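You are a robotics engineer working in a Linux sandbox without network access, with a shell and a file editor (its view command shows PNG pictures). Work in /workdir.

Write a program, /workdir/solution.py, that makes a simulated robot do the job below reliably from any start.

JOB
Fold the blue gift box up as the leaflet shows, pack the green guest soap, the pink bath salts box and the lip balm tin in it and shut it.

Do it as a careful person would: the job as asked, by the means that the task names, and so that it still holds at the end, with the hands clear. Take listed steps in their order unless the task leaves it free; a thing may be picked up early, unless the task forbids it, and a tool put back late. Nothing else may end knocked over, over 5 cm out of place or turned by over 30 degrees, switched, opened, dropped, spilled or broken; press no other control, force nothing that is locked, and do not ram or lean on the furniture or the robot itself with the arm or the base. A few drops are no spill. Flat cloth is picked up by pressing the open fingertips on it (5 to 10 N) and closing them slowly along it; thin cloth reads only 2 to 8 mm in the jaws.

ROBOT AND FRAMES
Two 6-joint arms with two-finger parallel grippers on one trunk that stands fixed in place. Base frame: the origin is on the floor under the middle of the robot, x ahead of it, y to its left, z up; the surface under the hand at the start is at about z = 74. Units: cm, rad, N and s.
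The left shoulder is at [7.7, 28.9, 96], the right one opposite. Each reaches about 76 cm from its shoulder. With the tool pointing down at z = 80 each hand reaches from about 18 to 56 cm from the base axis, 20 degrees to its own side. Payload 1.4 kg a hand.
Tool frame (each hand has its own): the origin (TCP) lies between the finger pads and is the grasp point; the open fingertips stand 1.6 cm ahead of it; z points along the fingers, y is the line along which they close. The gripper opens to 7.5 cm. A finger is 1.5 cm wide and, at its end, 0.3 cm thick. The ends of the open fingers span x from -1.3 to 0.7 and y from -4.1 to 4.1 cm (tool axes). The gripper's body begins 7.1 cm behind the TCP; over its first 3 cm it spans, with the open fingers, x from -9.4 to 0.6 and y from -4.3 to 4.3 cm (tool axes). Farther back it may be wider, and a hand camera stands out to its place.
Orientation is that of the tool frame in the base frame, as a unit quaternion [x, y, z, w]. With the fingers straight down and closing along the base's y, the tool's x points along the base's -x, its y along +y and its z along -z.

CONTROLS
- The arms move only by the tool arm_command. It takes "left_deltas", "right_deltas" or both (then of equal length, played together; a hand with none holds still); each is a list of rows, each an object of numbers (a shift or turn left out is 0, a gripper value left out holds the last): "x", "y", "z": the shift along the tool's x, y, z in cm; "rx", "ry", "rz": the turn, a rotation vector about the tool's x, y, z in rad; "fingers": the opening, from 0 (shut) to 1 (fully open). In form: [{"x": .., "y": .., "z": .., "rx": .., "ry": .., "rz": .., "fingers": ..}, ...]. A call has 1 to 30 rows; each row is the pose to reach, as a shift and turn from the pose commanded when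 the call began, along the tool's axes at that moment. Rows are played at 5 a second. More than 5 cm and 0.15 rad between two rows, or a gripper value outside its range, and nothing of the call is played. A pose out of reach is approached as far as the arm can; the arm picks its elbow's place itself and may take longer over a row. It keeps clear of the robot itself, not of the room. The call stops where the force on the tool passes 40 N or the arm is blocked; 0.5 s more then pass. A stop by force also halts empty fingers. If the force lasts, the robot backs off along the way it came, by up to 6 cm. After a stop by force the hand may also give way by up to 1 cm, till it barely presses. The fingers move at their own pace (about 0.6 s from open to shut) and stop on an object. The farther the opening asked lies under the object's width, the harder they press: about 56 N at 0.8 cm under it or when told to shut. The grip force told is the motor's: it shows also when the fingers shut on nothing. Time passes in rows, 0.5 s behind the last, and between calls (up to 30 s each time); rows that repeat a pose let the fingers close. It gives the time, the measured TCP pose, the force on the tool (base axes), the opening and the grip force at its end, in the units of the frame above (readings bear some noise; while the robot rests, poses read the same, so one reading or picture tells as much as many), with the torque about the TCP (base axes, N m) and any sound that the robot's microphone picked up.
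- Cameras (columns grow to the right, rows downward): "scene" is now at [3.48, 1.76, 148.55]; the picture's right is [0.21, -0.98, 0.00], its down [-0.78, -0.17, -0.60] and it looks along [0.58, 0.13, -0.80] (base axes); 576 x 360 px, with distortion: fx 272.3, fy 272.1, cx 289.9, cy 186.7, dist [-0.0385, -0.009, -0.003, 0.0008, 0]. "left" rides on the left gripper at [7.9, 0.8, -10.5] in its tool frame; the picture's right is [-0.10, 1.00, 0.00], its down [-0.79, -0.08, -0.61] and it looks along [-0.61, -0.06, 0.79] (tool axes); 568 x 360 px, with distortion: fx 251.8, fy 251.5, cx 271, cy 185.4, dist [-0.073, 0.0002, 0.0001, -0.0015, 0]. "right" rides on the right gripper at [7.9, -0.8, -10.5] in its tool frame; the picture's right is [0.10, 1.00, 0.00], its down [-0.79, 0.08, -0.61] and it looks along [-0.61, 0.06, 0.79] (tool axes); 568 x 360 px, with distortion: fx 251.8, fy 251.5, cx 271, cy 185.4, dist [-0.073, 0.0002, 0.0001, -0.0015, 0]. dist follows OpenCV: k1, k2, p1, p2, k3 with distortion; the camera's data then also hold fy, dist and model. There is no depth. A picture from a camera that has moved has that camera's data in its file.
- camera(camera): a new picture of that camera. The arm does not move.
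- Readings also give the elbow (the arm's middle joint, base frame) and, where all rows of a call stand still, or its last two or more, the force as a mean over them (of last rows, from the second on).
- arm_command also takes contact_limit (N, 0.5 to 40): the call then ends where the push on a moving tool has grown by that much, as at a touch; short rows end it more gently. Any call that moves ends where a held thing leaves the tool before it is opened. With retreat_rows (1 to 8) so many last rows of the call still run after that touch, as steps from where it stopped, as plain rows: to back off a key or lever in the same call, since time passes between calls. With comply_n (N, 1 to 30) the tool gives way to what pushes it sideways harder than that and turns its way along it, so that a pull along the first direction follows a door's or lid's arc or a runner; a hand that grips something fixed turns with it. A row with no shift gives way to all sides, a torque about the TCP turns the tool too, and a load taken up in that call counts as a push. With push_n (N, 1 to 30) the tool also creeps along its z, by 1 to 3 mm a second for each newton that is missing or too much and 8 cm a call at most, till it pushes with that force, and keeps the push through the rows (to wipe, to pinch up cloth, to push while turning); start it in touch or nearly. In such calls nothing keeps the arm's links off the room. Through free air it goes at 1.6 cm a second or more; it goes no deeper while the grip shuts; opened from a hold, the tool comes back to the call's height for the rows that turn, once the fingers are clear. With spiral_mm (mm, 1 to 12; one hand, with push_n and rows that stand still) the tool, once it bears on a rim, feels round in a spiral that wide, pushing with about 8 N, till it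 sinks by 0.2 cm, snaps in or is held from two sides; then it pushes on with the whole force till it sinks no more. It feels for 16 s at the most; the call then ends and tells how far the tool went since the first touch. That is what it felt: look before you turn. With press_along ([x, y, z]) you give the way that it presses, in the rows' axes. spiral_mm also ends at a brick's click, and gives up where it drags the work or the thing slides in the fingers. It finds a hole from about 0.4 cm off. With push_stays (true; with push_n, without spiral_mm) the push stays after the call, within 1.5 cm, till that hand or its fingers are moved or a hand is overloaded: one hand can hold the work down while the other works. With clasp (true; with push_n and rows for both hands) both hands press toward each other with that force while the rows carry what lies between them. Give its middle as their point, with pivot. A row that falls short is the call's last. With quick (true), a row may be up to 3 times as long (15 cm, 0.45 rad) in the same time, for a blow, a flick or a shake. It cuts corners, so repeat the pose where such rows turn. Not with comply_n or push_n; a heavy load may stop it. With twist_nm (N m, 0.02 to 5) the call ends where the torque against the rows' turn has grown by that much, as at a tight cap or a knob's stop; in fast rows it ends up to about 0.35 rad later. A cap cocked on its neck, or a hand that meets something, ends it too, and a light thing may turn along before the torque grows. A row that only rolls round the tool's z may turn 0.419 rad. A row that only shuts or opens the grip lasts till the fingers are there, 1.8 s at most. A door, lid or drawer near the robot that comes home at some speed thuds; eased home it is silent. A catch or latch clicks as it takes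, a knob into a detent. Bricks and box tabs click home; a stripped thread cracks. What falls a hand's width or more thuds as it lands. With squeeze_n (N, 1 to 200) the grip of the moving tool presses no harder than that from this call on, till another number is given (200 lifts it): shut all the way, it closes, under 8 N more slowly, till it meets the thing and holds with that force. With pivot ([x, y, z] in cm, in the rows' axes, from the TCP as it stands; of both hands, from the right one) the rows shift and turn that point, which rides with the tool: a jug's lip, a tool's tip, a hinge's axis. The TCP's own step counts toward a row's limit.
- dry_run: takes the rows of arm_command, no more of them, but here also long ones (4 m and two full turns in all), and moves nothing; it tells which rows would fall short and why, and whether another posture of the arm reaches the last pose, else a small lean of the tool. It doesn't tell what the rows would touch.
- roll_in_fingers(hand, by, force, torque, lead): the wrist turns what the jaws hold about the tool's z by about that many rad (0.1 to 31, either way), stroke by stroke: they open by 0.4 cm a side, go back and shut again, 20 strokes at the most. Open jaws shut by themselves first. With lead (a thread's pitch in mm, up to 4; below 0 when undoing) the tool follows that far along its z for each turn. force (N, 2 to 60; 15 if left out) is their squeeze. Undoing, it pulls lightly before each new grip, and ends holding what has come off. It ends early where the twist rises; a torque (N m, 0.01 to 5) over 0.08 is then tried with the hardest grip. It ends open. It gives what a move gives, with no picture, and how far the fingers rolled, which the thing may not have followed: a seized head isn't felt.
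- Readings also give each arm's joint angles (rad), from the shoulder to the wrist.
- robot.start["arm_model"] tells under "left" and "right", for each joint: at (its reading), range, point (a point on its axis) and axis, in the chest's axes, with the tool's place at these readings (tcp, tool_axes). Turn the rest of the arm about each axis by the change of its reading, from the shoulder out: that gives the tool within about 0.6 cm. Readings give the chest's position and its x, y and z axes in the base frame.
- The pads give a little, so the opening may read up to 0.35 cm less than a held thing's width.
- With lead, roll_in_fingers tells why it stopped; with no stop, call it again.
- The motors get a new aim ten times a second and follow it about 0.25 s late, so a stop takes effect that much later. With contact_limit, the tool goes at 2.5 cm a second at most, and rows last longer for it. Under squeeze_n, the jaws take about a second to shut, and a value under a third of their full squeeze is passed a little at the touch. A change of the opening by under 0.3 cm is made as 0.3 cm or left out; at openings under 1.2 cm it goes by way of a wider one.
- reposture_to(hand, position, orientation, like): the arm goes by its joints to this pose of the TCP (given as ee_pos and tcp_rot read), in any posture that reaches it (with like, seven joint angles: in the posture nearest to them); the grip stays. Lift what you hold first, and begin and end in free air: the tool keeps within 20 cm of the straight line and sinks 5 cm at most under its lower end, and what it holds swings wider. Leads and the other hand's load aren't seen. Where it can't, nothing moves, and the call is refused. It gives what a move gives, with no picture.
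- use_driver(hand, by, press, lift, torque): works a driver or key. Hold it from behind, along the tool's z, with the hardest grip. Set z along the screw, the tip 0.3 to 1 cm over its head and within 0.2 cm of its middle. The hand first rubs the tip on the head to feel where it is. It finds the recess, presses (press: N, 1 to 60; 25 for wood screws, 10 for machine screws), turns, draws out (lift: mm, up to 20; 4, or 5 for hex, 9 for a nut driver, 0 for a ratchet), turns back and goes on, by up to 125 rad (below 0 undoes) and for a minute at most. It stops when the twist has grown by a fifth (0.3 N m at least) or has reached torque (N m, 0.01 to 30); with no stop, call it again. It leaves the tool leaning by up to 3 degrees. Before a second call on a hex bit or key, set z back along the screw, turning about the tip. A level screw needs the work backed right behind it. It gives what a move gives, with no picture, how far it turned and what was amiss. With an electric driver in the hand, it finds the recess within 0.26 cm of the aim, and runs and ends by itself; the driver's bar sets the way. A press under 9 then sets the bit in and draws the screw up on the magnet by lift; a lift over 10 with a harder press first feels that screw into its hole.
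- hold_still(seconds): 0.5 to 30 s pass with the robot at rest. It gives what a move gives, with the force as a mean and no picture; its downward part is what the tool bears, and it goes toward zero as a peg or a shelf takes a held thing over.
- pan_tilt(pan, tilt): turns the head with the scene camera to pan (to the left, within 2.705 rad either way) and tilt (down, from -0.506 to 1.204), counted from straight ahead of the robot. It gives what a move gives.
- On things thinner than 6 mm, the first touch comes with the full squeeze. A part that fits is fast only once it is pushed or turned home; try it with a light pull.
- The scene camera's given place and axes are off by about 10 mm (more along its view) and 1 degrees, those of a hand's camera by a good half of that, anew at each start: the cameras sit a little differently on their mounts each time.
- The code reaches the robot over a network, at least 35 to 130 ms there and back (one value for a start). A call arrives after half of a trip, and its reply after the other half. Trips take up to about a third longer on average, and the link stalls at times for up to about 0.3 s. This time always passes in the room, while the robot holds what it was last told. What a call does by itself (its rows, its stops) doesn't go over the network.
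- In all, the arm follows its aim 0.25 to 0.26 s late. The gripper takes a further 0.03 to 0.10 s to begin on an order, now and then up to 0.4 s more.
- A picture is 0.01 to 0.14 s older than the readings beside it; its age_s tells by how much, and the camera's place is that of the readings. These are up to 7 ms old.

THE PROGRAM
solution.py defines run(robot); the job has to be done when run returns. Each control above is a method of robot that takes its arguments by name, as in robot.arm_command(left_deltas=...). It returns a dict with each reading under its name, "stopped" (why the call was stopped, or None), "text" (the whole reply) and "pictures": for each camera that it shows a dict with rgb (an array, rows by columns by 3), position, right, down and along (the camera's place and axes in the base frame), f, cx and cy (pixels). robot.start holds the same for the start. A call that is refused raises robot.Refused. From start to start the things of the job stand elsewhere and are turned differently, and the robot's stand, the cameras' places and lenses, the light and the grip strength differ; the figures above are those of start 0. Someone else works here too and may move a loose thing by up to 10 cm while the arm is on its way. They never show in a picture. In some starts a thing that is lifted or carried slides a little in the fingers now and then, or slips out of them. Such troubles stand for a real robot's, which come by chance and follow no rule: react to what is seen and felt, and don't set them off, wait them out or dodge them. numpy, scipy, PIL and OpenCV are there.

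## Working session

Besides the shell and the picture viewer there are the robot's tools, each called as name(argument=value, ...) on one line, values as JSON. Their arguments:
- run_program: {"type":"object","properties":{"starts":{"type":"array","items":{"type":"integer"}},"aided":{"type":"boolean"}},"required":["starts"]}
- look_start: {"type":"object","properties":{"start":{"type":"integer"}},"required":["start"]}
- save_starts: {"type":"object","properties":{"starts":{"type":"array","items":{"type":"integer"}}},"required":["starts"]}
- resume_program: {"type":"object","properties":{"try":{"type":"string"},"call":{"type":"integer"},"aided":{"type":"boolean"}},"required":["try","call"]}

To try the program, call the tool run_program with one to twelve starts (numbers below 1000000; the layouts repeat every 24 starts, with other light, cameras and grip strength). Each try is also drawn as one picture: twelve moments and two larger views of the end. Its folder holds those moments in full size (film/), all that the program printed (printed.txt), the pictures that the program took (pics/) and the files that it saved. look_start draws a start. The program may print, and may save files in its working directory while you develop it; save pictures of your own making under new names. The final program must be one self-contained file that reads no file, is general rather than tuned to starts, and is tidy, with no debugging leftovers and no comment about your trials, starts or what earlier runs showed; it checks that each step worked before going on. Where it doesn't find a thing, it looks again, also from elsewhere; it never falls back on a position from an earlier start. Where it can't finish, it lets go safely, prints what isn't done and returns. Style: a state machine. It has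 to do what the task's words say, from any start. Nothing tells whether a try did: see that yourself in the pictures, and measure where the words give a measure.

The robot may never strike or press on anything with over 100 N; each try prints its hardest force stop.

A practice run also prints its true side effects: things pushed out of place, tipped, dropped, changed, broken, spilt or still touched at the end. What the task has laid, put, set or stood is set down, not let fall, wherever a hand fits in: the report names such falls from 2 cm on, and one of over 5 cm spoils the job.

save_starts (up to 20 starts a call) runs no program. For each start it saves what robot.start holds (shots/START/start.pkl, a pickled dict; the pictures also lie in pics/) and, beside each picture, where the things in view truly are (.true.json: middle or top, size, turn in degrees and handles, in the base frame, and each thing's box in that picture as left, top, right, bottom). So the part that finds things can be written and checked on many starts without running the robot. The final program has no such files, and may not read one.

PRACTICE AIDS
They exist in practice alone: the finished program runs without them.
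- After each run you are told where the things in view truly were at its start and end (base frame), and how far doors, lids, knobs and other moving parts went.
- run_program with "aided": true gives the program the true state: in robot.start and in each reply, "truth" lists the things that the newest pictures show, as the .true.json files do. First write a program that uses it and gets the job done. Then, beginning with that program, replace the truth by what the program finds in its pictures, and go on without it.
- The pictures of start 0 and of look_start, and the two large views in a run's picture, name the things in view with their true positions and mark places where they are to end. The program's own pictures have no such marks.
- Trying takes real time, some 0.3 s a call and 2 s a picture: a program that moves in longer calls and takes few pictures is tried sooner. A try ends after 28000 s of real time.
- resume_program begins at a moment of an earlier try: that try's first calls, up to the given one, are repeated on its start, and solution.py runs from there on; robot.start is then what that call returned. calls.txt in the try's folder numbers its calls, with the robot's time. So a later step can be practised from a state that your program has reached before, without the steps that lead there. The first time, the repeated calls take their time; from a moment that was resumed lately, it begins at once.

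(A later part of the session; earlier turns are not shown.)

```bash
cd /workdir; sed -n 1,370p src/g_job.py
```

```text
# ---------------------------------------------------------------- the job

PARKED = {'left': Aim(vec(24, 40, 98), attitude(180), 0), 'right': Aim(vec(24, -34, 98), attitude(180), 0)}
# The hand's attitude (camera heading, nod, tilt) and the camera's distance for the looks that calibrate an arm.
CALIBRATION_LOOKS = ((-125, 5, -28, 30), (-90, 18, -25, 29), (-85, -8, -8, 29), (-55, 22, 8, 31), (-35, -10, -22, 29),
                     (-5, 24, -18, 32), (5, -8, 5, 30), (30, 12, 22, 30))
HEAD = .2, 1.1  # pan and tilt
GIFT_WIDTH = {'soap': 4.5, 'salts': 4.0, 'tin': 4.25}
SLOTS = (-5.1, -14), (0, 0), (5.1, 14)  # X of a gift's place, and the hand's tilt that keeps it off the wall there
# On the tuck flap's way in: the lid's and the flap's angle, the push back and down, and the play between the fingers.
TUCKING = ((35, 76, .3, 1, 1), (44, 84, .8, 1.5, .5), (49, 95, 2, 2, .2), (52, 106, 3, 2, 0), (53, 114, 3.7, 2, 0),
           (55, 117, 4, 2.5, 0), (61, 117, 4, 3, 0), (67, 116, 3.7, 3, 0), (72, 112, 3, 3, 0))
HAND_CAMERA, HAND_CAMERA_ALONG = vec(7.9, -.8, -10.5), vec(-.61, .06, .79)


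def on_lid(lid, tuck, along, x=0.0, off=0.0):
    """The point so far along the tuck flap and off its middle plane, with lid and flap at these angles."""
    return vec(x, 5.8, 6.44) + turn(EX, lid) @ (11.49 * EZ + turn(EX, tuck) @ (along * EZ + off * EY))


class Job:
    def __init__(self, robot):
        self.robot, self.arms = robot, Arms(robot)
        self.box = Box(45, 14, 0)
        self.correction = {camera: np.zeros(6) for camera in ('scene', 'left', 'right')}
        self.edge = self.room = self.carried = self.emptied = None
        self.friction = .36  # of the card on the table
        self.packed = []

    # ------------------------------------------------------------ shared moves and looks

    def pair(self, side):
        """The hand of this side and its helper."""
        return Worker(self.arms, self.box, HAND[side], side), Worker(self.arms, self.box, HAND[-side], side)

    def worker(self, side):
        return self.pair(side)[0]

    def park(self, *sides):
        for side in sides:
            self.worker(side).rise(14)
        self.arms.move({HAND[side]: [PARKED[HAND[side]]] for side in sides})

    def view(self, camera='scene'):
        view = View(self.robot.camera(camera=camera)['pictures'][camera], self.correction[camera])
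        if camera in HAND.values():
            (read, read_axes), (true, true_axes) = self.arms.reading(camera), self.arms.pose(camera)
            spin = true_axes @ read_axes.T
            view.pose = true + spin @ (view.pose[0] - read), spin @ view.pose[1]
            view.hide_fingers()
        return view

    def views(self):
        """Pictures from the head: straight at the work first, then from turns to both sides."""
        yield self.view()
        for pan in (-.4, .7):
            self.robot.pan_tilt(pan=pan, tilt=HEAD[1])
            view = self.view()
            self.robot.pan_tilt(pan=HEAD[0], tilt=HEAD[1])
            yield view

    def see(self, folds=(), turns=range(-30, 31, 6)):
        """Looks where the box is now, with these creases expected to have changed."""
        for view in self.views():
            box = view.find_box(self.box.folded(dict(folds)), turns)
            if box:
                vars(self.box).update(vars(box))
                return view
        raise Failed('the box is not in sight')

    def see_fold(self, name, expected, least):
        """Checks by sight that a crease stays folded by at least so much."""
        view = self.see({name: expected})
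        self.box.folds.update(view.folds_of(self.box, {name: range(0, expected + 21, 4)}))
        note('fold', name, self.box.folds[name])
        check(self.fold(name) >= least, f'the {name} has not stayed up')

    def fold(self, name):
        return self.box.folds.get(name, 0)

    def hold(self, side, spot, axes, force):
        """The helper of this side holds the card down at the spot; looks where the card then lies."""
        work, helper = self.pair(side)
        if work.where()[2] < 2:
            work.stand_by()
        helper.hold_down(spot, axes, force)
        self.see()
        check(helper.is_at((*spot, 0), 2.5) and helper.where()[2] < 1.2, 'the card is not under the hand that holds it down')

    def hold_floor(self, side):
        if not self.pair(side)[1].is_at((-4.5, 2.5, 0), 3):
            self.hold(side, (-5, 2), attitude(-90, 5, 25), 23)

    # ------------------------------------------------------------ getting ready

    def survey(self):
        self.park(LEFT, RIGHT)
        self.robot.pan_tilt(pan=HEAD[0], tilt=HEAD[1])
        view = self.see(turns=range(0, 360, 6))
        self.edge = view.table_edge()
        self.room = view.room(self.edge)

    def place_blank(self):
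        """Slides the flat blank to where both hands reach all of it."""
        station = best_station(self.room, footprint_of(self.box), np.clip(self.edge + 11.5, 38.5, 46), (38, 10))
        note('station', self.edge, station.x, station.y)
        for _ in range(16):
            stroke = next_stroke(self.room, self.edge, self.box, station)
            if stroke is None:
                return
            before = self.box.rim()
            self.slide_blank(*stroke)
            wanted = np.abs(self.box.rim() - before).mean()
            self.park(LEFT, RIGHT)
            self.see()
            if np.abs(self.box.rim() - before).mean() < .4 * wanted:
                self.friction = min(.7, self.friction + .08)
        raise Failed('the blank does not slide to its place')

    def slide_blank(self, shift, spin, press=10):
        """Presses both hands' fingertips on the blank and carries it along; it slips a little under them.
        Of a blank with raised walls they take the floor."""
        middle = self.box.point(*BLANK_MIDDLE)[:2]
        poses = [blank_at(middle + part * shift, self.box.yaw + part * spin) for part in np.linspace(0, 1.2, 7)]
        down, along, up = {}, {}, {}
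        for side, hand in HAND.items():
            work = Worker(self.arms, Box(0, 0, 0), hand, RIGHT)
            spot = (5.5 * side, 2.5) if self.box.folds else press_spot(poses, side, self.edge)
            track = np.array([pose.point(*spot, CARD) - TABLE * EZ for pose in poses])
            axes = attitude(180, 5, -25 * side) if self.box.folds else attitude(bearing(SHOULDER[hand] - track[3]), 12)
            axes = work.reaching(axes, track[0], track[-1], most=30)
            ways = np.gradient(track, axis=0)
            rubs = self.friction * press * ways / np.maximum(np.linalg.norm(ways, axis=1, keepdims=True), .03)
            down[hand] = [work.aim(track[0] + height * EZ, axes) for height in (11 if self.box.folds else 8, 1.5)]
            along[hand] = [work.aim(track[0], axes), work.aim(track[0], axes, force=-press * EZ)]
            up[hand] = [work.aim(point, axes, force=rub - press * EZ) for point, rub in zip(track, rubs)]
            up[hand] += [up[hand][-1]] * 2 + [work.aim(track[-1] + height * EZ, axes) for height in (0, 2)]
        note('slide', shift, spin)
        self.arms.move(down)
        self.arms.move(along, 1.2)
        self.arms.move(up, 2.5)
        self.box = poses[-2].folded(self.box.folds)

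    def calibrate_arms(self):
        """Looks at the flat blank with both hands' cameras, which tells how far off the arms' readings are."""
        sightings = []
        for side, hand in HAND.items():
            work, count = self.worker(side), len(sightings)
            for *lean, distance in CALIBRATION_LOOKS:
                axes = attitude(*lean)
                aim = work.aim(vec(4, 4, 0) - distance * axes @ HAND_CAMERA_ALONG, axes, tip=HAND_CAMERA)
                if not within_reach(hand, *aim[:2]):
                    continue
                work.go(aim)
                view, (place, axes) = self.view(hand), self.arms.reading(hand)
                if view.find_camera(self.box):
                    frame = self.box.axes.T
                    sightings.append((hand, joints_for(hand, place, axes), (axes.T @ (view.given[0] - place), axes.T @ view.given[1]),
                                      (frame @ (view.pose[0] - self.box.origin), frame @ view.pose[1])))
            self.park(side)
            note('looks', hand, len(sightings) - count)
            check(len(sightings) >= count + 4, f'the {hand} camera did not make out the blank')
        before = self.box.folded({})
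        self.see()
        check(np.hypot(self.box.x - before.x, self.box.y - before.y) < .5, 'the blank was moved')
        self.arms.zero, corrections, self.box = calibrate(sightings)
        for hand in HAND.values():
            self.arms.start_anew(hand, 0)
        view = self.view()
        check(view.fit_camera(self.box, (12, 6, 3, 2)) > 200, 'the head camera does not agree with the hands')
        place, axes = view.given
        self.correction.update(corrections, scene=np.r_[axes.T @ (view.pose[0] - place), np.degrees(spin_between(axes, view.pose[1]))])
        self.edge += self.box.x - before.x
        self.room = view.room(self.edge)
        note('calibrated', self.box, *(np.degrees(z).round(1) for z in self.arms.zero.values()))

    # ------------------------------------------------------------ forming the tray of the box

    def back_ear(self, side):
        work, name = self.worker(side), HAND[side] + ' back ear'
        self.hold_floor(side)
        if self.fold(name) < 12:
            work.lift_edge((9.5, 8.4), 5.5, attitude(-90, 20, -15), 40)
        work.fold_over((9.5, 8.4), (1, 0), 5.5, attitude(-90, 20, -20), 157, 2.2, 4, back=70, dwell=10)
        work.stand_by()
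        self.see_fold(name, 90, 68)

    def tip_floor(self):
        """Creases the front wall by holding it down and tipping the rest up by an ear, so that its edge comes off the table."""
        if self.fold('front') > 25:
            return
        work, helper = self.pair(LEFT)
        helper.rise(6)
        check(self.box.point(0, -8)[0] > self.edge + 1.5, 'the front wall lies over the edge of the table')
        self.hold(LEFT, (-2, -8), attitude(180, 20, -10), 25)
        hinge, grip = vec(0, -5.9, .15), vec(9.7, 8.5, 3.4)
        axes = work.reaching(attitude(-90, 25), grip, tip=TCP)

        def aim(angle, gap=0.0, up=0.0):
            spin = turn(EX, angle)
            return work.aim(hinge + spin @ (grip - hinge) + up * EZ, spin @ axes, gap, tip=TCP,
                            force=spin @ EZ * np.clip(angle / 10 - 1, 0, 3))

        work.go(aim(0, 4.5, 6))
        work.go(aim(0, 4.5), step=2)
        work.go(aim(0), aim(0))
        note('pinched', work.gap)
        work.check_pinch('back ear')
        work.go(*map(aim, range(5, 46, 5)), step=1.5)
        note('tipped')
        work.go(*map(aim, range(40, 19, -5)), step=1.5)
        helper.rise(6)
        work.go(*map(aim, range(15, -1, -5)), step=1.5)
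        work.go(aim(0, 4), step=1.5)
        work.stand_by()
        self.box.folds['front'] = 16

    def front_wall(self):
        work = self.worker(LEFT)
        self.hold(LEFT, (-4, 3), attitude(-90, 0, 35), 25)
        self.see_fold('front', round(self.fold('front')), 8)
        tilt = np.interp(self.box.point(-4, -13.4)[0], (22, 25), (0, 15))  # the hand has to keep off the robot's chest
        work.fold_over((4, -5.9), (0, -1), 6, attitude(0, 20, tilt), 155, 4.5, 4.5, back=70, dwell=20, last=9)
        work.stand_by()
        self.see_fold('front', 92, 60)

    def draw_in(self):
        """With raised walls the blank needs less room, and may fit at a handier place."""
        station = best_station(self.room, footprint_of(self.box), max(self.edge + 8, 38), (38, 10))
        shift, spin = vec(station.x - self.box.x, station.y - self.box.y), wrap(SQUARE - self.box.yaw)
        note('draw in', shift, spin)
        if shift.min() < -2.5 or abs(spin) > 8:
            for side in HAND:
                self.worker(side).stand_by()
            self.slide_blank(shift, spin)
            for side in HAND:
                self.worker(side).stand_by()
            self.see()

    def front_ear(self, side):
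        work, lean = self.worker(side), turn(EX, 7)
        self.hold_floor(side)

        def aim(angle, gap=0.0, up=0.0, twist=None):
            axes = lean @ attitude(180 + (angle if twist is None else twist), 15)
            return work.aim(vec(9.5, -5.9, .15) + lean @ turn(EZ, angle) @ vec(3.6, 0, 4.4) + up * EZ, axes, gap, tip=TCP)

        work.go(aim(5, 5.5, 6, 32))
        work.go(aim(5, 5.5, 0, 32), step=2)
        work.go(aim(12, 2, 0, 32), aim(32), aim(32), step=1)
        note('ear pinched', work.gap)
        work.check_pinch('front ear')
        work.go(*map(aim, range(40, 146, 10)), step=1.5)
        self.arms.wait(10)
        note('ear held', work.gap)
        work.check_pinch('front ear')
        work.go(*map(aim, range(135, 84, -10)), step=1.5)
        lean = turn(EX, -1)
        work.go(aim(85), step=1)
        work.go(aim(85, 3), aim(85, 3, 6), step=2)
        work.stand_by()
        self.see_fold(HAND[side] + ' front ear', 86, 50)

    def inner_wall(self, side):
        work, name = self.worker(side), HAND[side] + ' inner wall'
        self.hold_floor(side)
        if self.fold(name) < 12:
            work.lift_edge((16.5, 0), 6.4, attitude(-90, 10, -15), 58)
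        work.fold_over((16.5, 0), (1, 0), 6.4, attitude(-90, 10, -20), 170, 3, 4.2, back=80, dwell=15)
        work.stand_by()
        self.box.folds[HAND[side] + ' wall top'] = 40
        self.see_fold(name, 55, 25)

    def back_wall(self):
        """Raises the back wall by its left ear, in strokes, and keeps hold of it."""
        work = self.worker(LEFT)
        self.hold(LEFT, (-4, -2), attitude(-90, 15, 12), 20)
        hinge, grip = vec(0, 5.9, .15), vec(9.6, 4.0, 3.1)

        def aim(angle, lag, gap=0.0, up=0.0, down=0.0):
            return work.aim(hinge + turn(EX, angle) @ grip + up * EZ, attitude(-90, angle - lag), gap, tip=TCP,
                            force=-down * EZ, at=(5, 2, 0))

        start = self.fold('back')
        work.go(aim(start, min(45, start + 4), 4.5, 7))
        for top in (58, 85, 100)[min(2, int(start / 20)):]:
            lag = np.interp(start, (0, 26, 41), (4, 32, 45))
            work.go(aim(start, lag, 4, 3.5))
            work.go(aim(start, lag, 4), step=2)
            work.go(aim(start, lag), aim(start, lag))
            note('pinched', work.gap)
            work.check_pinch('back ear')
            work.go(*(aim(a, lag) for a in np.linspace(start, top, 12)), step=1.5)
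            note('raised')
            work.check_pinch('back ear')
            if top < 90:
                self.arms.wait(10)
                work.go(*(aim(a, lag) for a in np.linspace(top, .5 * top, 6)), step=1.5)
                work.go(aim(.5 * top, lag, 4))
                start = .55 * top - 6
        along = self.box.axes.T @ self.arms.pose('left')[1][:, 2]
        top = np.degrees(np.arctan2(along[1], -along[2])) + lag - 6
        work.go(aim(top, lag), step=1)
        work.press(aim(top, lag, down=18))
        self.worker(RIGHT).stand_by()
        self.see({'back': 90, 'lid': 0, 'tuck': 0})

    def outer_wall(self, side):
        """Lifts the outer wall by the raised inner one and creases it against the ears."""
        work, name = self.worker(side), HAND[side] + ' outer wall'
        if self.fold(name) > 36:
            return
        hinge, grip = vec(9.83, -.7, .15), vec(5.9, 0, 4.6)

        def hook(angle, gap=0.0, up=0.0):
            spin = turn(EY, -angle)
            return work.aim(hinge + spin @ grip + up * EZ, attitude(-90, 22, 6 + .35 * angle), gap, tip=TCP,
                            force=spin @ EZ * min(angle / 5, 2))

        if self.fold(name) < 10:
            work.go(hook(0, 5, 8))
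            work.go(hook(0, 5), step=2)
            work.go(hook(0), hook(0))
            note('hook pinched', work.gap)
            work.check_pinch('inner wall')
            work.go(*map(hook, range(5, 46, 5)), step=1.2)
            note('outer up')
            work.go(*map(hook, range(40, 19, -5)), step=1.2)
            work.go(hook(20, 5), hook(20, 5, 6))
        work.fold_over((9.83, -.5), (1, 0), 6.5, attitude(-90, 22, -35), 95, 4, 4.8, back=40, dwell=5)
        self.box.folds[name] = 50
        note('creased')

    def lock_side(self, side):
        """Raises the outer wall round the ears and tucks the inner wall down till its tabs click into the floor."""
        work, clicks = self.worker(side), self.arms.clicks
        finger = 1 if attitude(-90)[0, 1] > 0 else -1

        def aim(x, z, tilt, gap, force=(0, 0)):
            return work.aim((9.83 + x, -.5, z), attitude(-90, 22, -tilt), gap, finger, (force[0], 0, force[1]))

        def carry(angle, off=0.0, back=0.0, push=0.0, gap=5.5):
            tilt = np.interp(angle, (55, 90), (50, 38))
            tip = 4.4 * unit(angle) + (.15 + off) * unit(angle - 90) + (0, .15) + back * unit(90 - tilt)
            return aim(*tip, tilt, gap, push * unit(angle + 90))

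        work.go(carry(42, 1.3, 5, gap=0), carry(42, 1.3, 5))
        work.go(carry(42, 1.3), step=1.2)
        work.go(*(carry(a, push=np.interp(a, (45, 90), (2, 5))) for a in range(50, 91, 5)), step=.7)
        note('wall', work.where(5.5, finger))
        for tilt, gap, z, down in ((23, 5.5, 4.3, 2), (12, 4.9, 3.7, 4), (0, 4, 2.8, 5), (0, 3, 1.1, 4)):
            work.go(aim(.15, z, tilt, gap, (-3, -down)), step=.7)
            note('press', tilt, work.where(gap, finger), work.gap)
        pinch = aim(.1, 1.1, 0, 0, (0, -2))
        for _ in range(4):
            work.go(pinch, pinch)
            note('pinch', work.gap, work.where(work.gap, finger), self.arms.clicks - clicks)
            work.go(pinch, squeeze_n=4)  # a hard pinch keeps the tabs from sinking into their slots
            self.arms.wait(2)
            note('light', work.gap, self.arms.clicks - clicks)
            work.go(aim(1, 1.5, 0, 3), squeeze_n=200)
            if self.arms.clicks >= clicks + 2:
                break
        check(self.arms.clicks > clicks, f'the tabs of the {HAND[side]} inner wall did not click home')
        work.stand_by()
        self.see({f'{HAND[side]} {part}': 90 for part in ('outer wall', 'wall top', 'inner wall', 'front ear', 'back ear')} | {'front': 90})

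    def clamp_side(self):
        """Takes the box by its finished right wall, so that the left hand is free."""
        work = self.worker(RIGHT)
```

```bash
cd /workdir; sed -n 370,700p src/g_job.py; cat src/h_states.py
```

```text
        work = self.worker(RIGHT)
        if self.worker(LEFT).where()[2] < 8:
            self.worker(LEFT).let_go(15)
            self.worker(LEFT).stand_by()
        self.see()
        grip, axes = vec(9.5, 2, 4.4), attitude(-90, 40)
        work.go(work.aim(grip + 8 * EZ, axes, 5, tip=TCP))
        work.go(work.aim(grip, axes, 5, tip=TCP), step=2)
        work.go(work.aim(grip, axes, 0, tip=TCP))
        note('clamped', work.gap)
        check(.6 < work.gap < 1.2, 'the fingers do not hold the right wall')
        work.press(work.aim(grip, axes, 0, tip=TCP, force=-18 * EZ, at=(5, 1, 0)))
        self.see()

    def place_box(self):
        """Slides the formed box, held by a wall, to where it is packed and shut."""
        work, footprint = self.worker(RIGHT), rim(oblong(-12, 13, -7, 11))[0][::2, :2]
        station = best_station(self.room, footprint, np.clip(self.edge + 7.5, 38, 41), (38, 10))
        if work.where()[2] > 8:
            if self.holds_gift() or np.linalg.norm(self.box.rim() - station.folded(self.box.folds).rim(), axis=1).max() < 4:
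                return
            self.clamp_front(RIGHT)
        place, axes = self.arms.pose('right')
        spin = station.axes @ self.box.axes.T
        work.go(Aim(place, axes, 0))
        work.go(Aim(station.origin + spin @ (place - self.box.origin), spin @ axes, 0), step=1)
        work.let_go(15)
        self.box = station.folded(self.box.folds)
        self.park(LEFT, RIGHT)
        self.see()
        check(np.linalg.norm(self.box.origin - station.origin) < 3, 'the box has not come to its place')

    # ------------------------------------------------------------ packing

    def grasp_for(self, name, gift):
        """The nod and the poses, for looking and for gripping, of the handiest grasp that is within reach; else None."""
        home = bearing(SHOULDER['right'][:2] - gift.place)
        headings = [home] if name == 'tin' else sorted((gift.heading, gift.heading + 180), key=lambda h: abs(wrap(h - home)))
        for tilt, nod, heading in product((0, 7, -7, 13, -13), (30, 36, 24, 42), headings):
            axes = attitude(heading, nod, tilt)
            grip = vec(*gift.place, TABLE + 2.3 + 2 * abs(axes[2, 1])) - .8 * axes[:, 2] * (1, 1, 0)
            look = grip - 9 * axes[:, 2] + 4 * EZ
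            if all(within_reach('right', place, axes) for place in (grip, grip + 5 * EZ, look)):
                return nod, Aim(look, axes, FULL_GAP), Aim(grip, axes, FULL_GAP)
        return None

    def find_gifts(self):
        """Where the gifts lie that are not yet packed."""
        found = {}
        for view in self.views():
            found = {name: found.get(name) or view.gift(name) for name in GIFT_WIDTH if name not in self.packed}
            note('gifts', found)
            if all(found.values()):
                return found
        raise Failed('a gift is not in sight')

    def draw_nearer(self, gift):
        """Presses lightly on a gift that is too far to grip and slides it to where the last one was taken from."""
        work = Worker(self.arms, Box(0, 0, 0), 'right', RIGHT)
        home = bearing(SHOULDER['right'][:2] - gift.place)
        way = unit(home if self.emptied is None else bearing(self.emptied - gift.place))
        start = vec(*gift.place + .5 * way, 2.4)
        end = start + 8 * vec(*way, 0)
        leans = [attitude(home + 90, 0, tilt) for tilt in range(30, 63, 2)]
        axes = next((axes for axes in leans if within_reach('right', *work.aim(start + 3 * EZ, axes)[:2])), leans[-1])
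        work.go(work.aim(end + 8 * EZ, axes), work.aim(start + 3 * EZ, axes))
        work.go(work.aim(start, axes), work.aim(start, axes, force=-4 * EZ), step=1)
        work.go(work.aim(end, axes, force=vec(*1.5 * way, -4)), work.aim(end + 3 * EZ, axes), step=1.2)
        self.park(RIGHT)

    def pick(self):
        """Takes the next gift that is within reach and lifts it."""
        if len(self.packed) == len(GIFT_WIDTH):
            return 'right wing'
        if self.holds_gift():
            return 'put the gift in'
        work = self.worker(RIGHT)
        for _ in range(4):
            self.see()
            gifts = self.find_gifts()
            name = next((name for name in gifts if self.grasp_for(name, gifts[name])), None)
            if name:
                break
            self.draw_nearer(min(gifts.values(), key=lambda gift: np.linalg.norm(gift.place - SHOULDER['right'][:2])))
        check(name, 'a gift is out of reach')
        gift = gifts[name]
        for _ in range(3):
            look = self.grasp_for(name, gift)[1]
            work.go(look._replace(place=vec(*look.place[:2], TABLE + 18), gap=0), look)
            before, gift = gift, self.view('right').gift(name)
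            note('closer', name, gift)
            check(gift and self.grasp_for(name, gift), f'the {name} is not where it was')
            if np.linalg.norm(gift.place - before.place) < 2:
                break
        nod, _, grip = self.grasp_for(name, gift)
        work.go(grip._replace(place=grip.place + 4 * EZ))
        work.go(grip, step=2)
        work.go(grip._replace(gap=0), squeeze_n=20)
        self.carried, self.emptied = (name, nod, grip), gift.place
        note('gripped', work.gap, nod)
        self.check_carried()
        work.go(Aim(grip.place + 3 * EZ, grip.axes, 0), Aim(grip.place + 5 * EZ, grip.axes, 0), step=2)
        return 'put the gift in'

    def holds_gift(self):
        return bool(self.carried) and abs(self.arms.gap('right') - GIFT_WIDTH[self.carried[0]]) < .6

    def check_carried(self):
        check(self.holds_gift(), f'the fingers do not hold the {self.carried[0]}')

    def put(self):
        """Sets the gift down in the next free place, from left to right."""
        work, (name, nod, _) = self.worker(RIGHT), self.carried
        x, tilt = SLOTS[len(self.packed)]
        level, axes = attitude(-90, nod + 3), attitude(-90, nod, tilt)
        goal = vec(x, .3, 2.3 + 2.2 * abs(axes[2, 1]))
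        work.go(work.aim((max(24, work.where()[0]), -5, 8.5), level, tip=TCP))
        self.check_carried()
        self.see()
        above = work.aim((.6 * x, -1.5, 11.5), attitude(-90, nod + 3, tilt), tip=TCP)
        work.go(work.aim((16, -3, 11.5), level, tip=TCP), above)
        self.check_carried()
        work.go(work.aim(goal, axes, tip=TCP), step=1.5)
        self.check_carried()
        gap = work.gap + 1
        note('down', work.where(tip=TCP))
        check(work.is_at(goal, 1.5, TCP), f'the {name} does not get down to its place')
        work.go(work.aim(goal, axes, gap, tip=TCP))
        self.carried = None
        work.go(work.aim(goal + (-.1 * x, 0, 2), axes, gap, tip=TCP), above._replace(gap=gap), step=2, squeeze_n=200)
        work.go(work.aim((22, -5, 15), level, tip=TCP))
        self.park(RIGHT)
        gift = self.see().gift(name)
        note('put', name, gift and self.box.axes[:2, :2].T @ (gift.place - self.box.origin[:2]))
        check(not gift or self.box.holds(gift.place), f'the {name} has not stayed in the box')
        self.packed.append(name)
        return 'pick a gift'

    # ------------------------------------------------------------ shutting

    def clamp_front(self, side):
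        """This side's hand takes the box by its front wall."""
        work, grip, axes = self.worker(side), vec(6.2, -5.9, 5.2), attitude(0, 45)
        if work.is_at(grip, 2.5, TCP):
            return
        work.go(work.aim((16, -6, 14), axes, 5, tip=TCP), work.aim(grip + (1, 0, 6), axes, 4, tip=TCP))
        work.go(work.aim(grip, axes, 4, tip=TCP), step=2)
        work.go(work.aim(grip, axes, 0, tip=TCP))
        note('clamped', work.gap)
        work.check_pinch('front wall')
        work.press(work.aim(grip, axes, 0, tip=TCP, force=-12 * EZ, at=(5, -4, 0)))
        self.see()

    def wing(self, side):
        """Twists a wing of the upright lid inward, then squeezes it flat on the lid so that it springs back to square."""
        work, helper, name = self.worker(side), self.worker(-side), HAND[side] + ' wing'
        hinge, start = vec(8.68, 6.2, 13.5), self.fold(name)
        if start > 75:
            return

        def aim(angle, gap=0.0, back=0.0):
            axes = attitude(-angle, 44)
            return work.aim(hinge + 4 * vec(*unit(-angle), 0) - back * axes[:, 2], axes, gap, tip=TCP)

        def from_side(x, y, gap):
            return work.aim((x, y, 14.3), attitude(0, 48), gap)

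        self.clamp_front(-side)
        work.go(aim(start, 5, 7))
        work.go(aim(start, 5), step=2)
        work.go(aim(start), aim(start))
        note('wing pinched', work.gap)
        work.check_pinch('wing')
        work.go(*map(aim, np.arange(110, start, -5)[::-1]), step=1.5)
        self.arms.wait(8)
        note('twisted')
        work.go(*map(aim, range(105, 59, -5)), step=1.5)
        work.go(aim(60, 4), aim(60, 4, 7), step=2)
        work.go(from_side(15, 5.6, 4.4))
        work.go(from_side(5.5, 5.6, 4.4), step=1)
        work.go(from_side(5.5, 6, 0), step=1)
        thickness = work.gap
        note('squeezed', thickness)
        work.go(from_side(5.5, 5.6, 4.4), from_side(15, 5.6, 4.4), step=2)
        check(.45 < thickness < 1, 'the wing was not squeezed on the lid')
        self.box.folds[name] = 90
        if side == RIGHT:
            helper.let_go(15)
            helper.go(helper.aim((18, -3, 17), attitude(0, 40)))
            self.see()

    def tuck(self):
        """Bends the tuck flap forward and holds it so, till it keeps the bend."""
        work, start = self.worker(LEFT), self.fold('tuck') + 4
        if start > 54:
            return

        def aim(lid, hand, gap=0.0, back=0.0):
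            axes = turn(EX, hand) @ attitude(0, 30)
            return work.aim(on_lid(lid, hand - lid, 3.8, 3) - back * axes[:, 2], axes, gap, tip=TCP)

        def path(*keys):
            return [aim(*key) for a, b in zip(keys, keys[1:]) for key in np.linspace(a, b, 8)[1:]]

        self.clamp_front(RIGHT)
        work.go(work.aim((13, 4, 27), turn(EX, 15) @ attitude(0, 35), 5, tip=TCP), aim(-1, start + 8, 5, 4.5))
        work.go(aim(-1, start, 5), step=2)
        work.go(aim(-1, start), aim(-1, start))
        note('tuck pinched', work.gap)
        work.check_pinch('tuck flap')
        work.go(*path((-1, start), (-12, 60), (-30, 76)), step=1.5)
        self.arms.wait(30)
        note('tuck bent')
        work.check_pinch('tuck flap')
        work.go(*path((-30, 76), (3, 70)), step=1.5)
        work.go(aim(3, 70, 3), aim(3, 70, 3, 5), work.aim((12, 0, 25), turn(EX, 45) @ attitude(0, 40), 3), step=2)
        self.worker(RIGHT).let_go(15)
        self.park(RIGHT)
        self.see({'tuck': 59})

    def lower_lid(self):
        """Pushes the lid part way down, so that it stays leaning forward."""
        work = self.worker(LEFT)

        def aim(lid, along, off=.15, down=0.0):
            return work.aim(on_lid(lid, 0, along, 0, off), attitude(0, 42, np.interp(lid, (0, 50), (3, 20))), force=-down * EZ)

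        work.go(work.aim((12, 3, 24), attitude(0, 45, 35)), work.aim((2, 8.5, 23), attitude(0, 42, 15)))
        work.go(aim(0, -1.5, 2), step=2)
        work.go(*(aim(lid, along, down=1) for lid, along in ((10, -2), (25, -2.7), (40, -3.3), (52, -3.8))), step=1)
        note('lid down', work.where())
        check(work.is_at(on_lid(52, 0, -3.8), 4), 'the lid does not give way')
        work.go(aim(20, -3, 1), aim(15, 4, 1), step=2)
        work.go(work.aim((8, 11, 20), attitude(0, 42)))
        self.see({'lid': 18})

    def shut(self):
        """With the left fingers behind the box, the right hand bends the flap in and lowers the lid over it."""
        work, helper = self.worker(RIGHT), self.worker(LEFT)
        stop = attitude(0, 42, -18)
        helper.go(helper.aim((2, 11, 14), attitude(0, 42, 0)), helper.aim((0, 10, 4), stop))
        helper.go(helper.aim((-.5, 8.5, .8), stop), helper.aim((-.5, 6.4, .8), stop), step=1)
        helper.press(helper.aim((-.5, 6.4, .1), stop, force=-15 * EZ))
        note('stop', helper.where())
        self.box.x, self.box.y = self.box.point(0, helper.where()[1] - 6.1)[:2]

        def straddle(lid, tuck, push, down, slack, shift=(0, 0)):
            """One finger's pad on the flap, the other one on the lid."""
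            front, lean = on_lid(lid, tuck, 3.7, .5, .15), np.clip(lid + tuck / 2 - 90, -10, 32)
            normal = turn(EX, lid) @ EY
            gap = (on_lid(lid, 0, 0, .5, .15) - front) @ normal / (turn(EX, lean) @ EY @ normal)
            return work.aim(front + (0, *shift), attitude(0, 45, lean), min(FULL_GAP, gap + slack), 1, (0, push, -down))

        def press(y, z, lean, down):
            """The rear finger alone on the lid."""
            return work.aim((.5, y, z), attitude(0, 45, lean), 7, -1, -down * EZ)

        lid, tuck, shift = self.fold('lid'), self.fold('tuck'), np.zeros(2)
        work.go(work.aim((16, -2, 23), attitude(0, 40)))
        if lid < 64:
            work.go(straddle(lid + 4, tuck, 0, 0, 2.5, (-.5, 4)))
            work.go(straddle(lid + 4, tuck + 6, 0, .5, 2.5, (-.3, 0)), step=1)
            for least, tuck, push, down, slack in TUCKING:
                angle = max(least, min(lid, 54))
                work.go(straddle(angle, tuck, push, down, slack, shift), step=.7)
                miss = (on_lid(angle, tuck, 3.7, 0, .15) - work.where(work.gap, 1))[1:]
                shift = np.clip(shift + .6 * miss * (tuck > 90), -1.5, 1.5)
                note('shut', angle, tuck, miss, work.where(work.gap, -1))
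        else:
            work.go(press(-1.4, 13, 22, 0))
        work.go(press(-1.4, 8.6, 22, 4), step=.7)
        note('over', work.where(7, -1))
        work.go(press(-2.2, 7.5, 12, 4), press(-2.6, 6.5, 8, 10), step=.5)
        self.arms.wait(3)
        note('pressed', work.where(7, -1))
        work.go(press(-2.6, 6.5, 8, 0), press(-2.6, 8, 8, 0), step=.5)
        work.go(press(-1, 17, 10, 0), step=1.5)
        helper.go(helper.aim((-.5, 6.4, .5), stop), helper.aim((0, 9, 1), stop), helper.aim((2, 11, 14), attitude(0, 42, 0)), step=2)
        self.park(LEFT)

    def inspect(self):
        """Looks at the lid from the side."""
        work = self.worker(RIGHT)
        work.go(work.aim((20, -4, 22), attitude(0, 40)), work.aim((17, 0, 18.5), attitude(0, 42)))
        view = self.view('right')
        self.park(RIGHT)
        self.see({'lid': 90, 'tuck': 90})
        self.box.folds.update(view.folds_of(self.box, {'lid': range(0, 94, 3), 'tuck': range(40, 101, 6)}))
        note('lid', self.fold('lid'), self.fold('tuck'))
        check(self.fold('lid') > 82, 'the lid has not stayed shut')

    # ------------------------------------------------------------ after a failure

    def get_clear(self):
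        """Takes the hands off the card, the one that was at work first; a gift that is still held stays in the hand."""
        sides = sorted(HAND, key=lambda side: HAND[side] not in self.arms.busy)
        if self.holds_gift():
            self.worker(RIGHT).rise(12)
            sides.remove(RIGHT)
        else:
            self.carried = None
        for side in sides:
            self.worker(side).back_out()
        self.park(*sides)

    def recover(self, creases):
        """Gets clear and looks where the box is and how far these creases have got."""
        self.get_clear()
        view = self.view()
        for name in creases:
            self.box.folds.update(view.folds_of(self.box, {name: range(0, 111, 4)}))
        view = self.see(turns=range(0, 360, 6))
        for name in creases:
            self.box.folds.update(view.folds_of(self.box, {name: range(0, 111, 4)}))
        note('recovered', self.box, {name: self.fold(name) for name in creases})

    def give_up(self):
        """Sets a gift that is still held back where it lay, and gets clear."""
        if self.holds_gift():
            work, grip = self.worker(RIGHT), self.carried[2]._replace(gap=0)
            work.rise(12)
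            work.go(grip._replace(place=grip.place + 10 * EZ), grip, step=2)
            self.carried = None
        self.get_clear()


# ---------------------------------------------------------------- the state machine

State = namedtuple('State', 'step arguments again creases', defaults=((), None, ()))
# A state that works leads to the next one, unless its step names another. One that fails leads, after a look at
# its creases, to `again`, or else to itself.
STATES = {
    'survey': State(Job.survey),
    'fetch the blank': State(Job.place_blank),
    'calibrate': State(Job.calibrate_arms, again='fetch the blank'),
    'square the blank': State(Job.place_blank),
    'left back ear': State(Job.back_ear, [LEFT], creases=['left back ear']),
    'front crease': State(Job.tip_floor, creases=['left back ear']),
    'front wall': State(Job.front_wall, again='front crease', creases=['front']),
    'draw in': State(Job.draw_in),
    'left front ear': State(Job.front_ear, [LEFT], creases=['front', 'left front ear']),
    'left inner wall': State(Job.inner_wall, [LEFT], creases=['left inner wall']),
    'right back ear': State(Job.back_ear, [RIGHT], creases=['right back ear']),
    'right front ear': State(Job.front_ear, [RIGHT], creases=['front', 'right front ear']),
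    'right inner wall': State(Job.inner_wall, [RIGHT], creases=['right inner wall']),
    'draw in further': State(Job.draw_in),
    'back wall': State(Job.back_wall, creases=['back']),
    'right outer wall': State(Job.outer_wall, [RIGHT], 'back wall', ['back', 'right outer wall']),
    'lock the right side': State(Job.lock_side, [RIGHT], 'back wall', ['back', 'right outer wall']),
    'clamp the side': State(Job.clamp_side),
    'left outer wall': State(Job.outer_wall, [LEFT], 'clamp the side', ['left outer wall']),
    'lock the left side': State(Job.lock_side, [LEFT], 'clamp the side', ['left outer wall']),
    'place the box': State(Job.place_box),
    'pick a gift': State(Job.pick, again='place the box'),
    'put the gift in': State(Job.put, again='place the box'),
    'right wing': State(Job.wing, [RIGHT], 'place the box', ['right wing']),
    'left wing': State(Job.wing, [LEFT], 'place the box', ['left wing']),
    'tuck flap': State(Job.tuck, again='place the box', creases=['tuck']),
    'lower the lid': State(Job.lower_lid),
    'shut the lid': State(Job.shut, again='inspect'),
    'inspect': State(Job.inspect, again='shut the lid'),
}
NEXT = dict(zip(STATES, [*list(STATES)[1:], None]))
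ATTEMPTS = 4


def work_through(job, name):
    """Runs the states from this one on; gives the one that could not be done, or None."""
    failures = Counter()
    while name:
        state = STATES[name]
        try:
            name = state.step(job, *state.arguments) or NEXT[name]
        except Failed as trouble:
            print(f'{name}: {trouble}')
            failures[name, len(job.packed)] += 1
            if failures[name, len(job.packed)] == ATTEMPTS or not any(tried(job.recover, state.creases) for _ in range(ATTEMPTS)):
                return name
            name = state.again or name
    return None


def run(robot):
    job = Job(robot)
    stuck = work_through(job, 'survey')
    if stuck:
        any(tried(job.give_up) for _ in range(ATTEMPTS))
        names = list(STATES)
        print('Not done:', ', '.join(names[names.index(stuck):]))
    else:
        print('The box is folded, packed and shut.')
```

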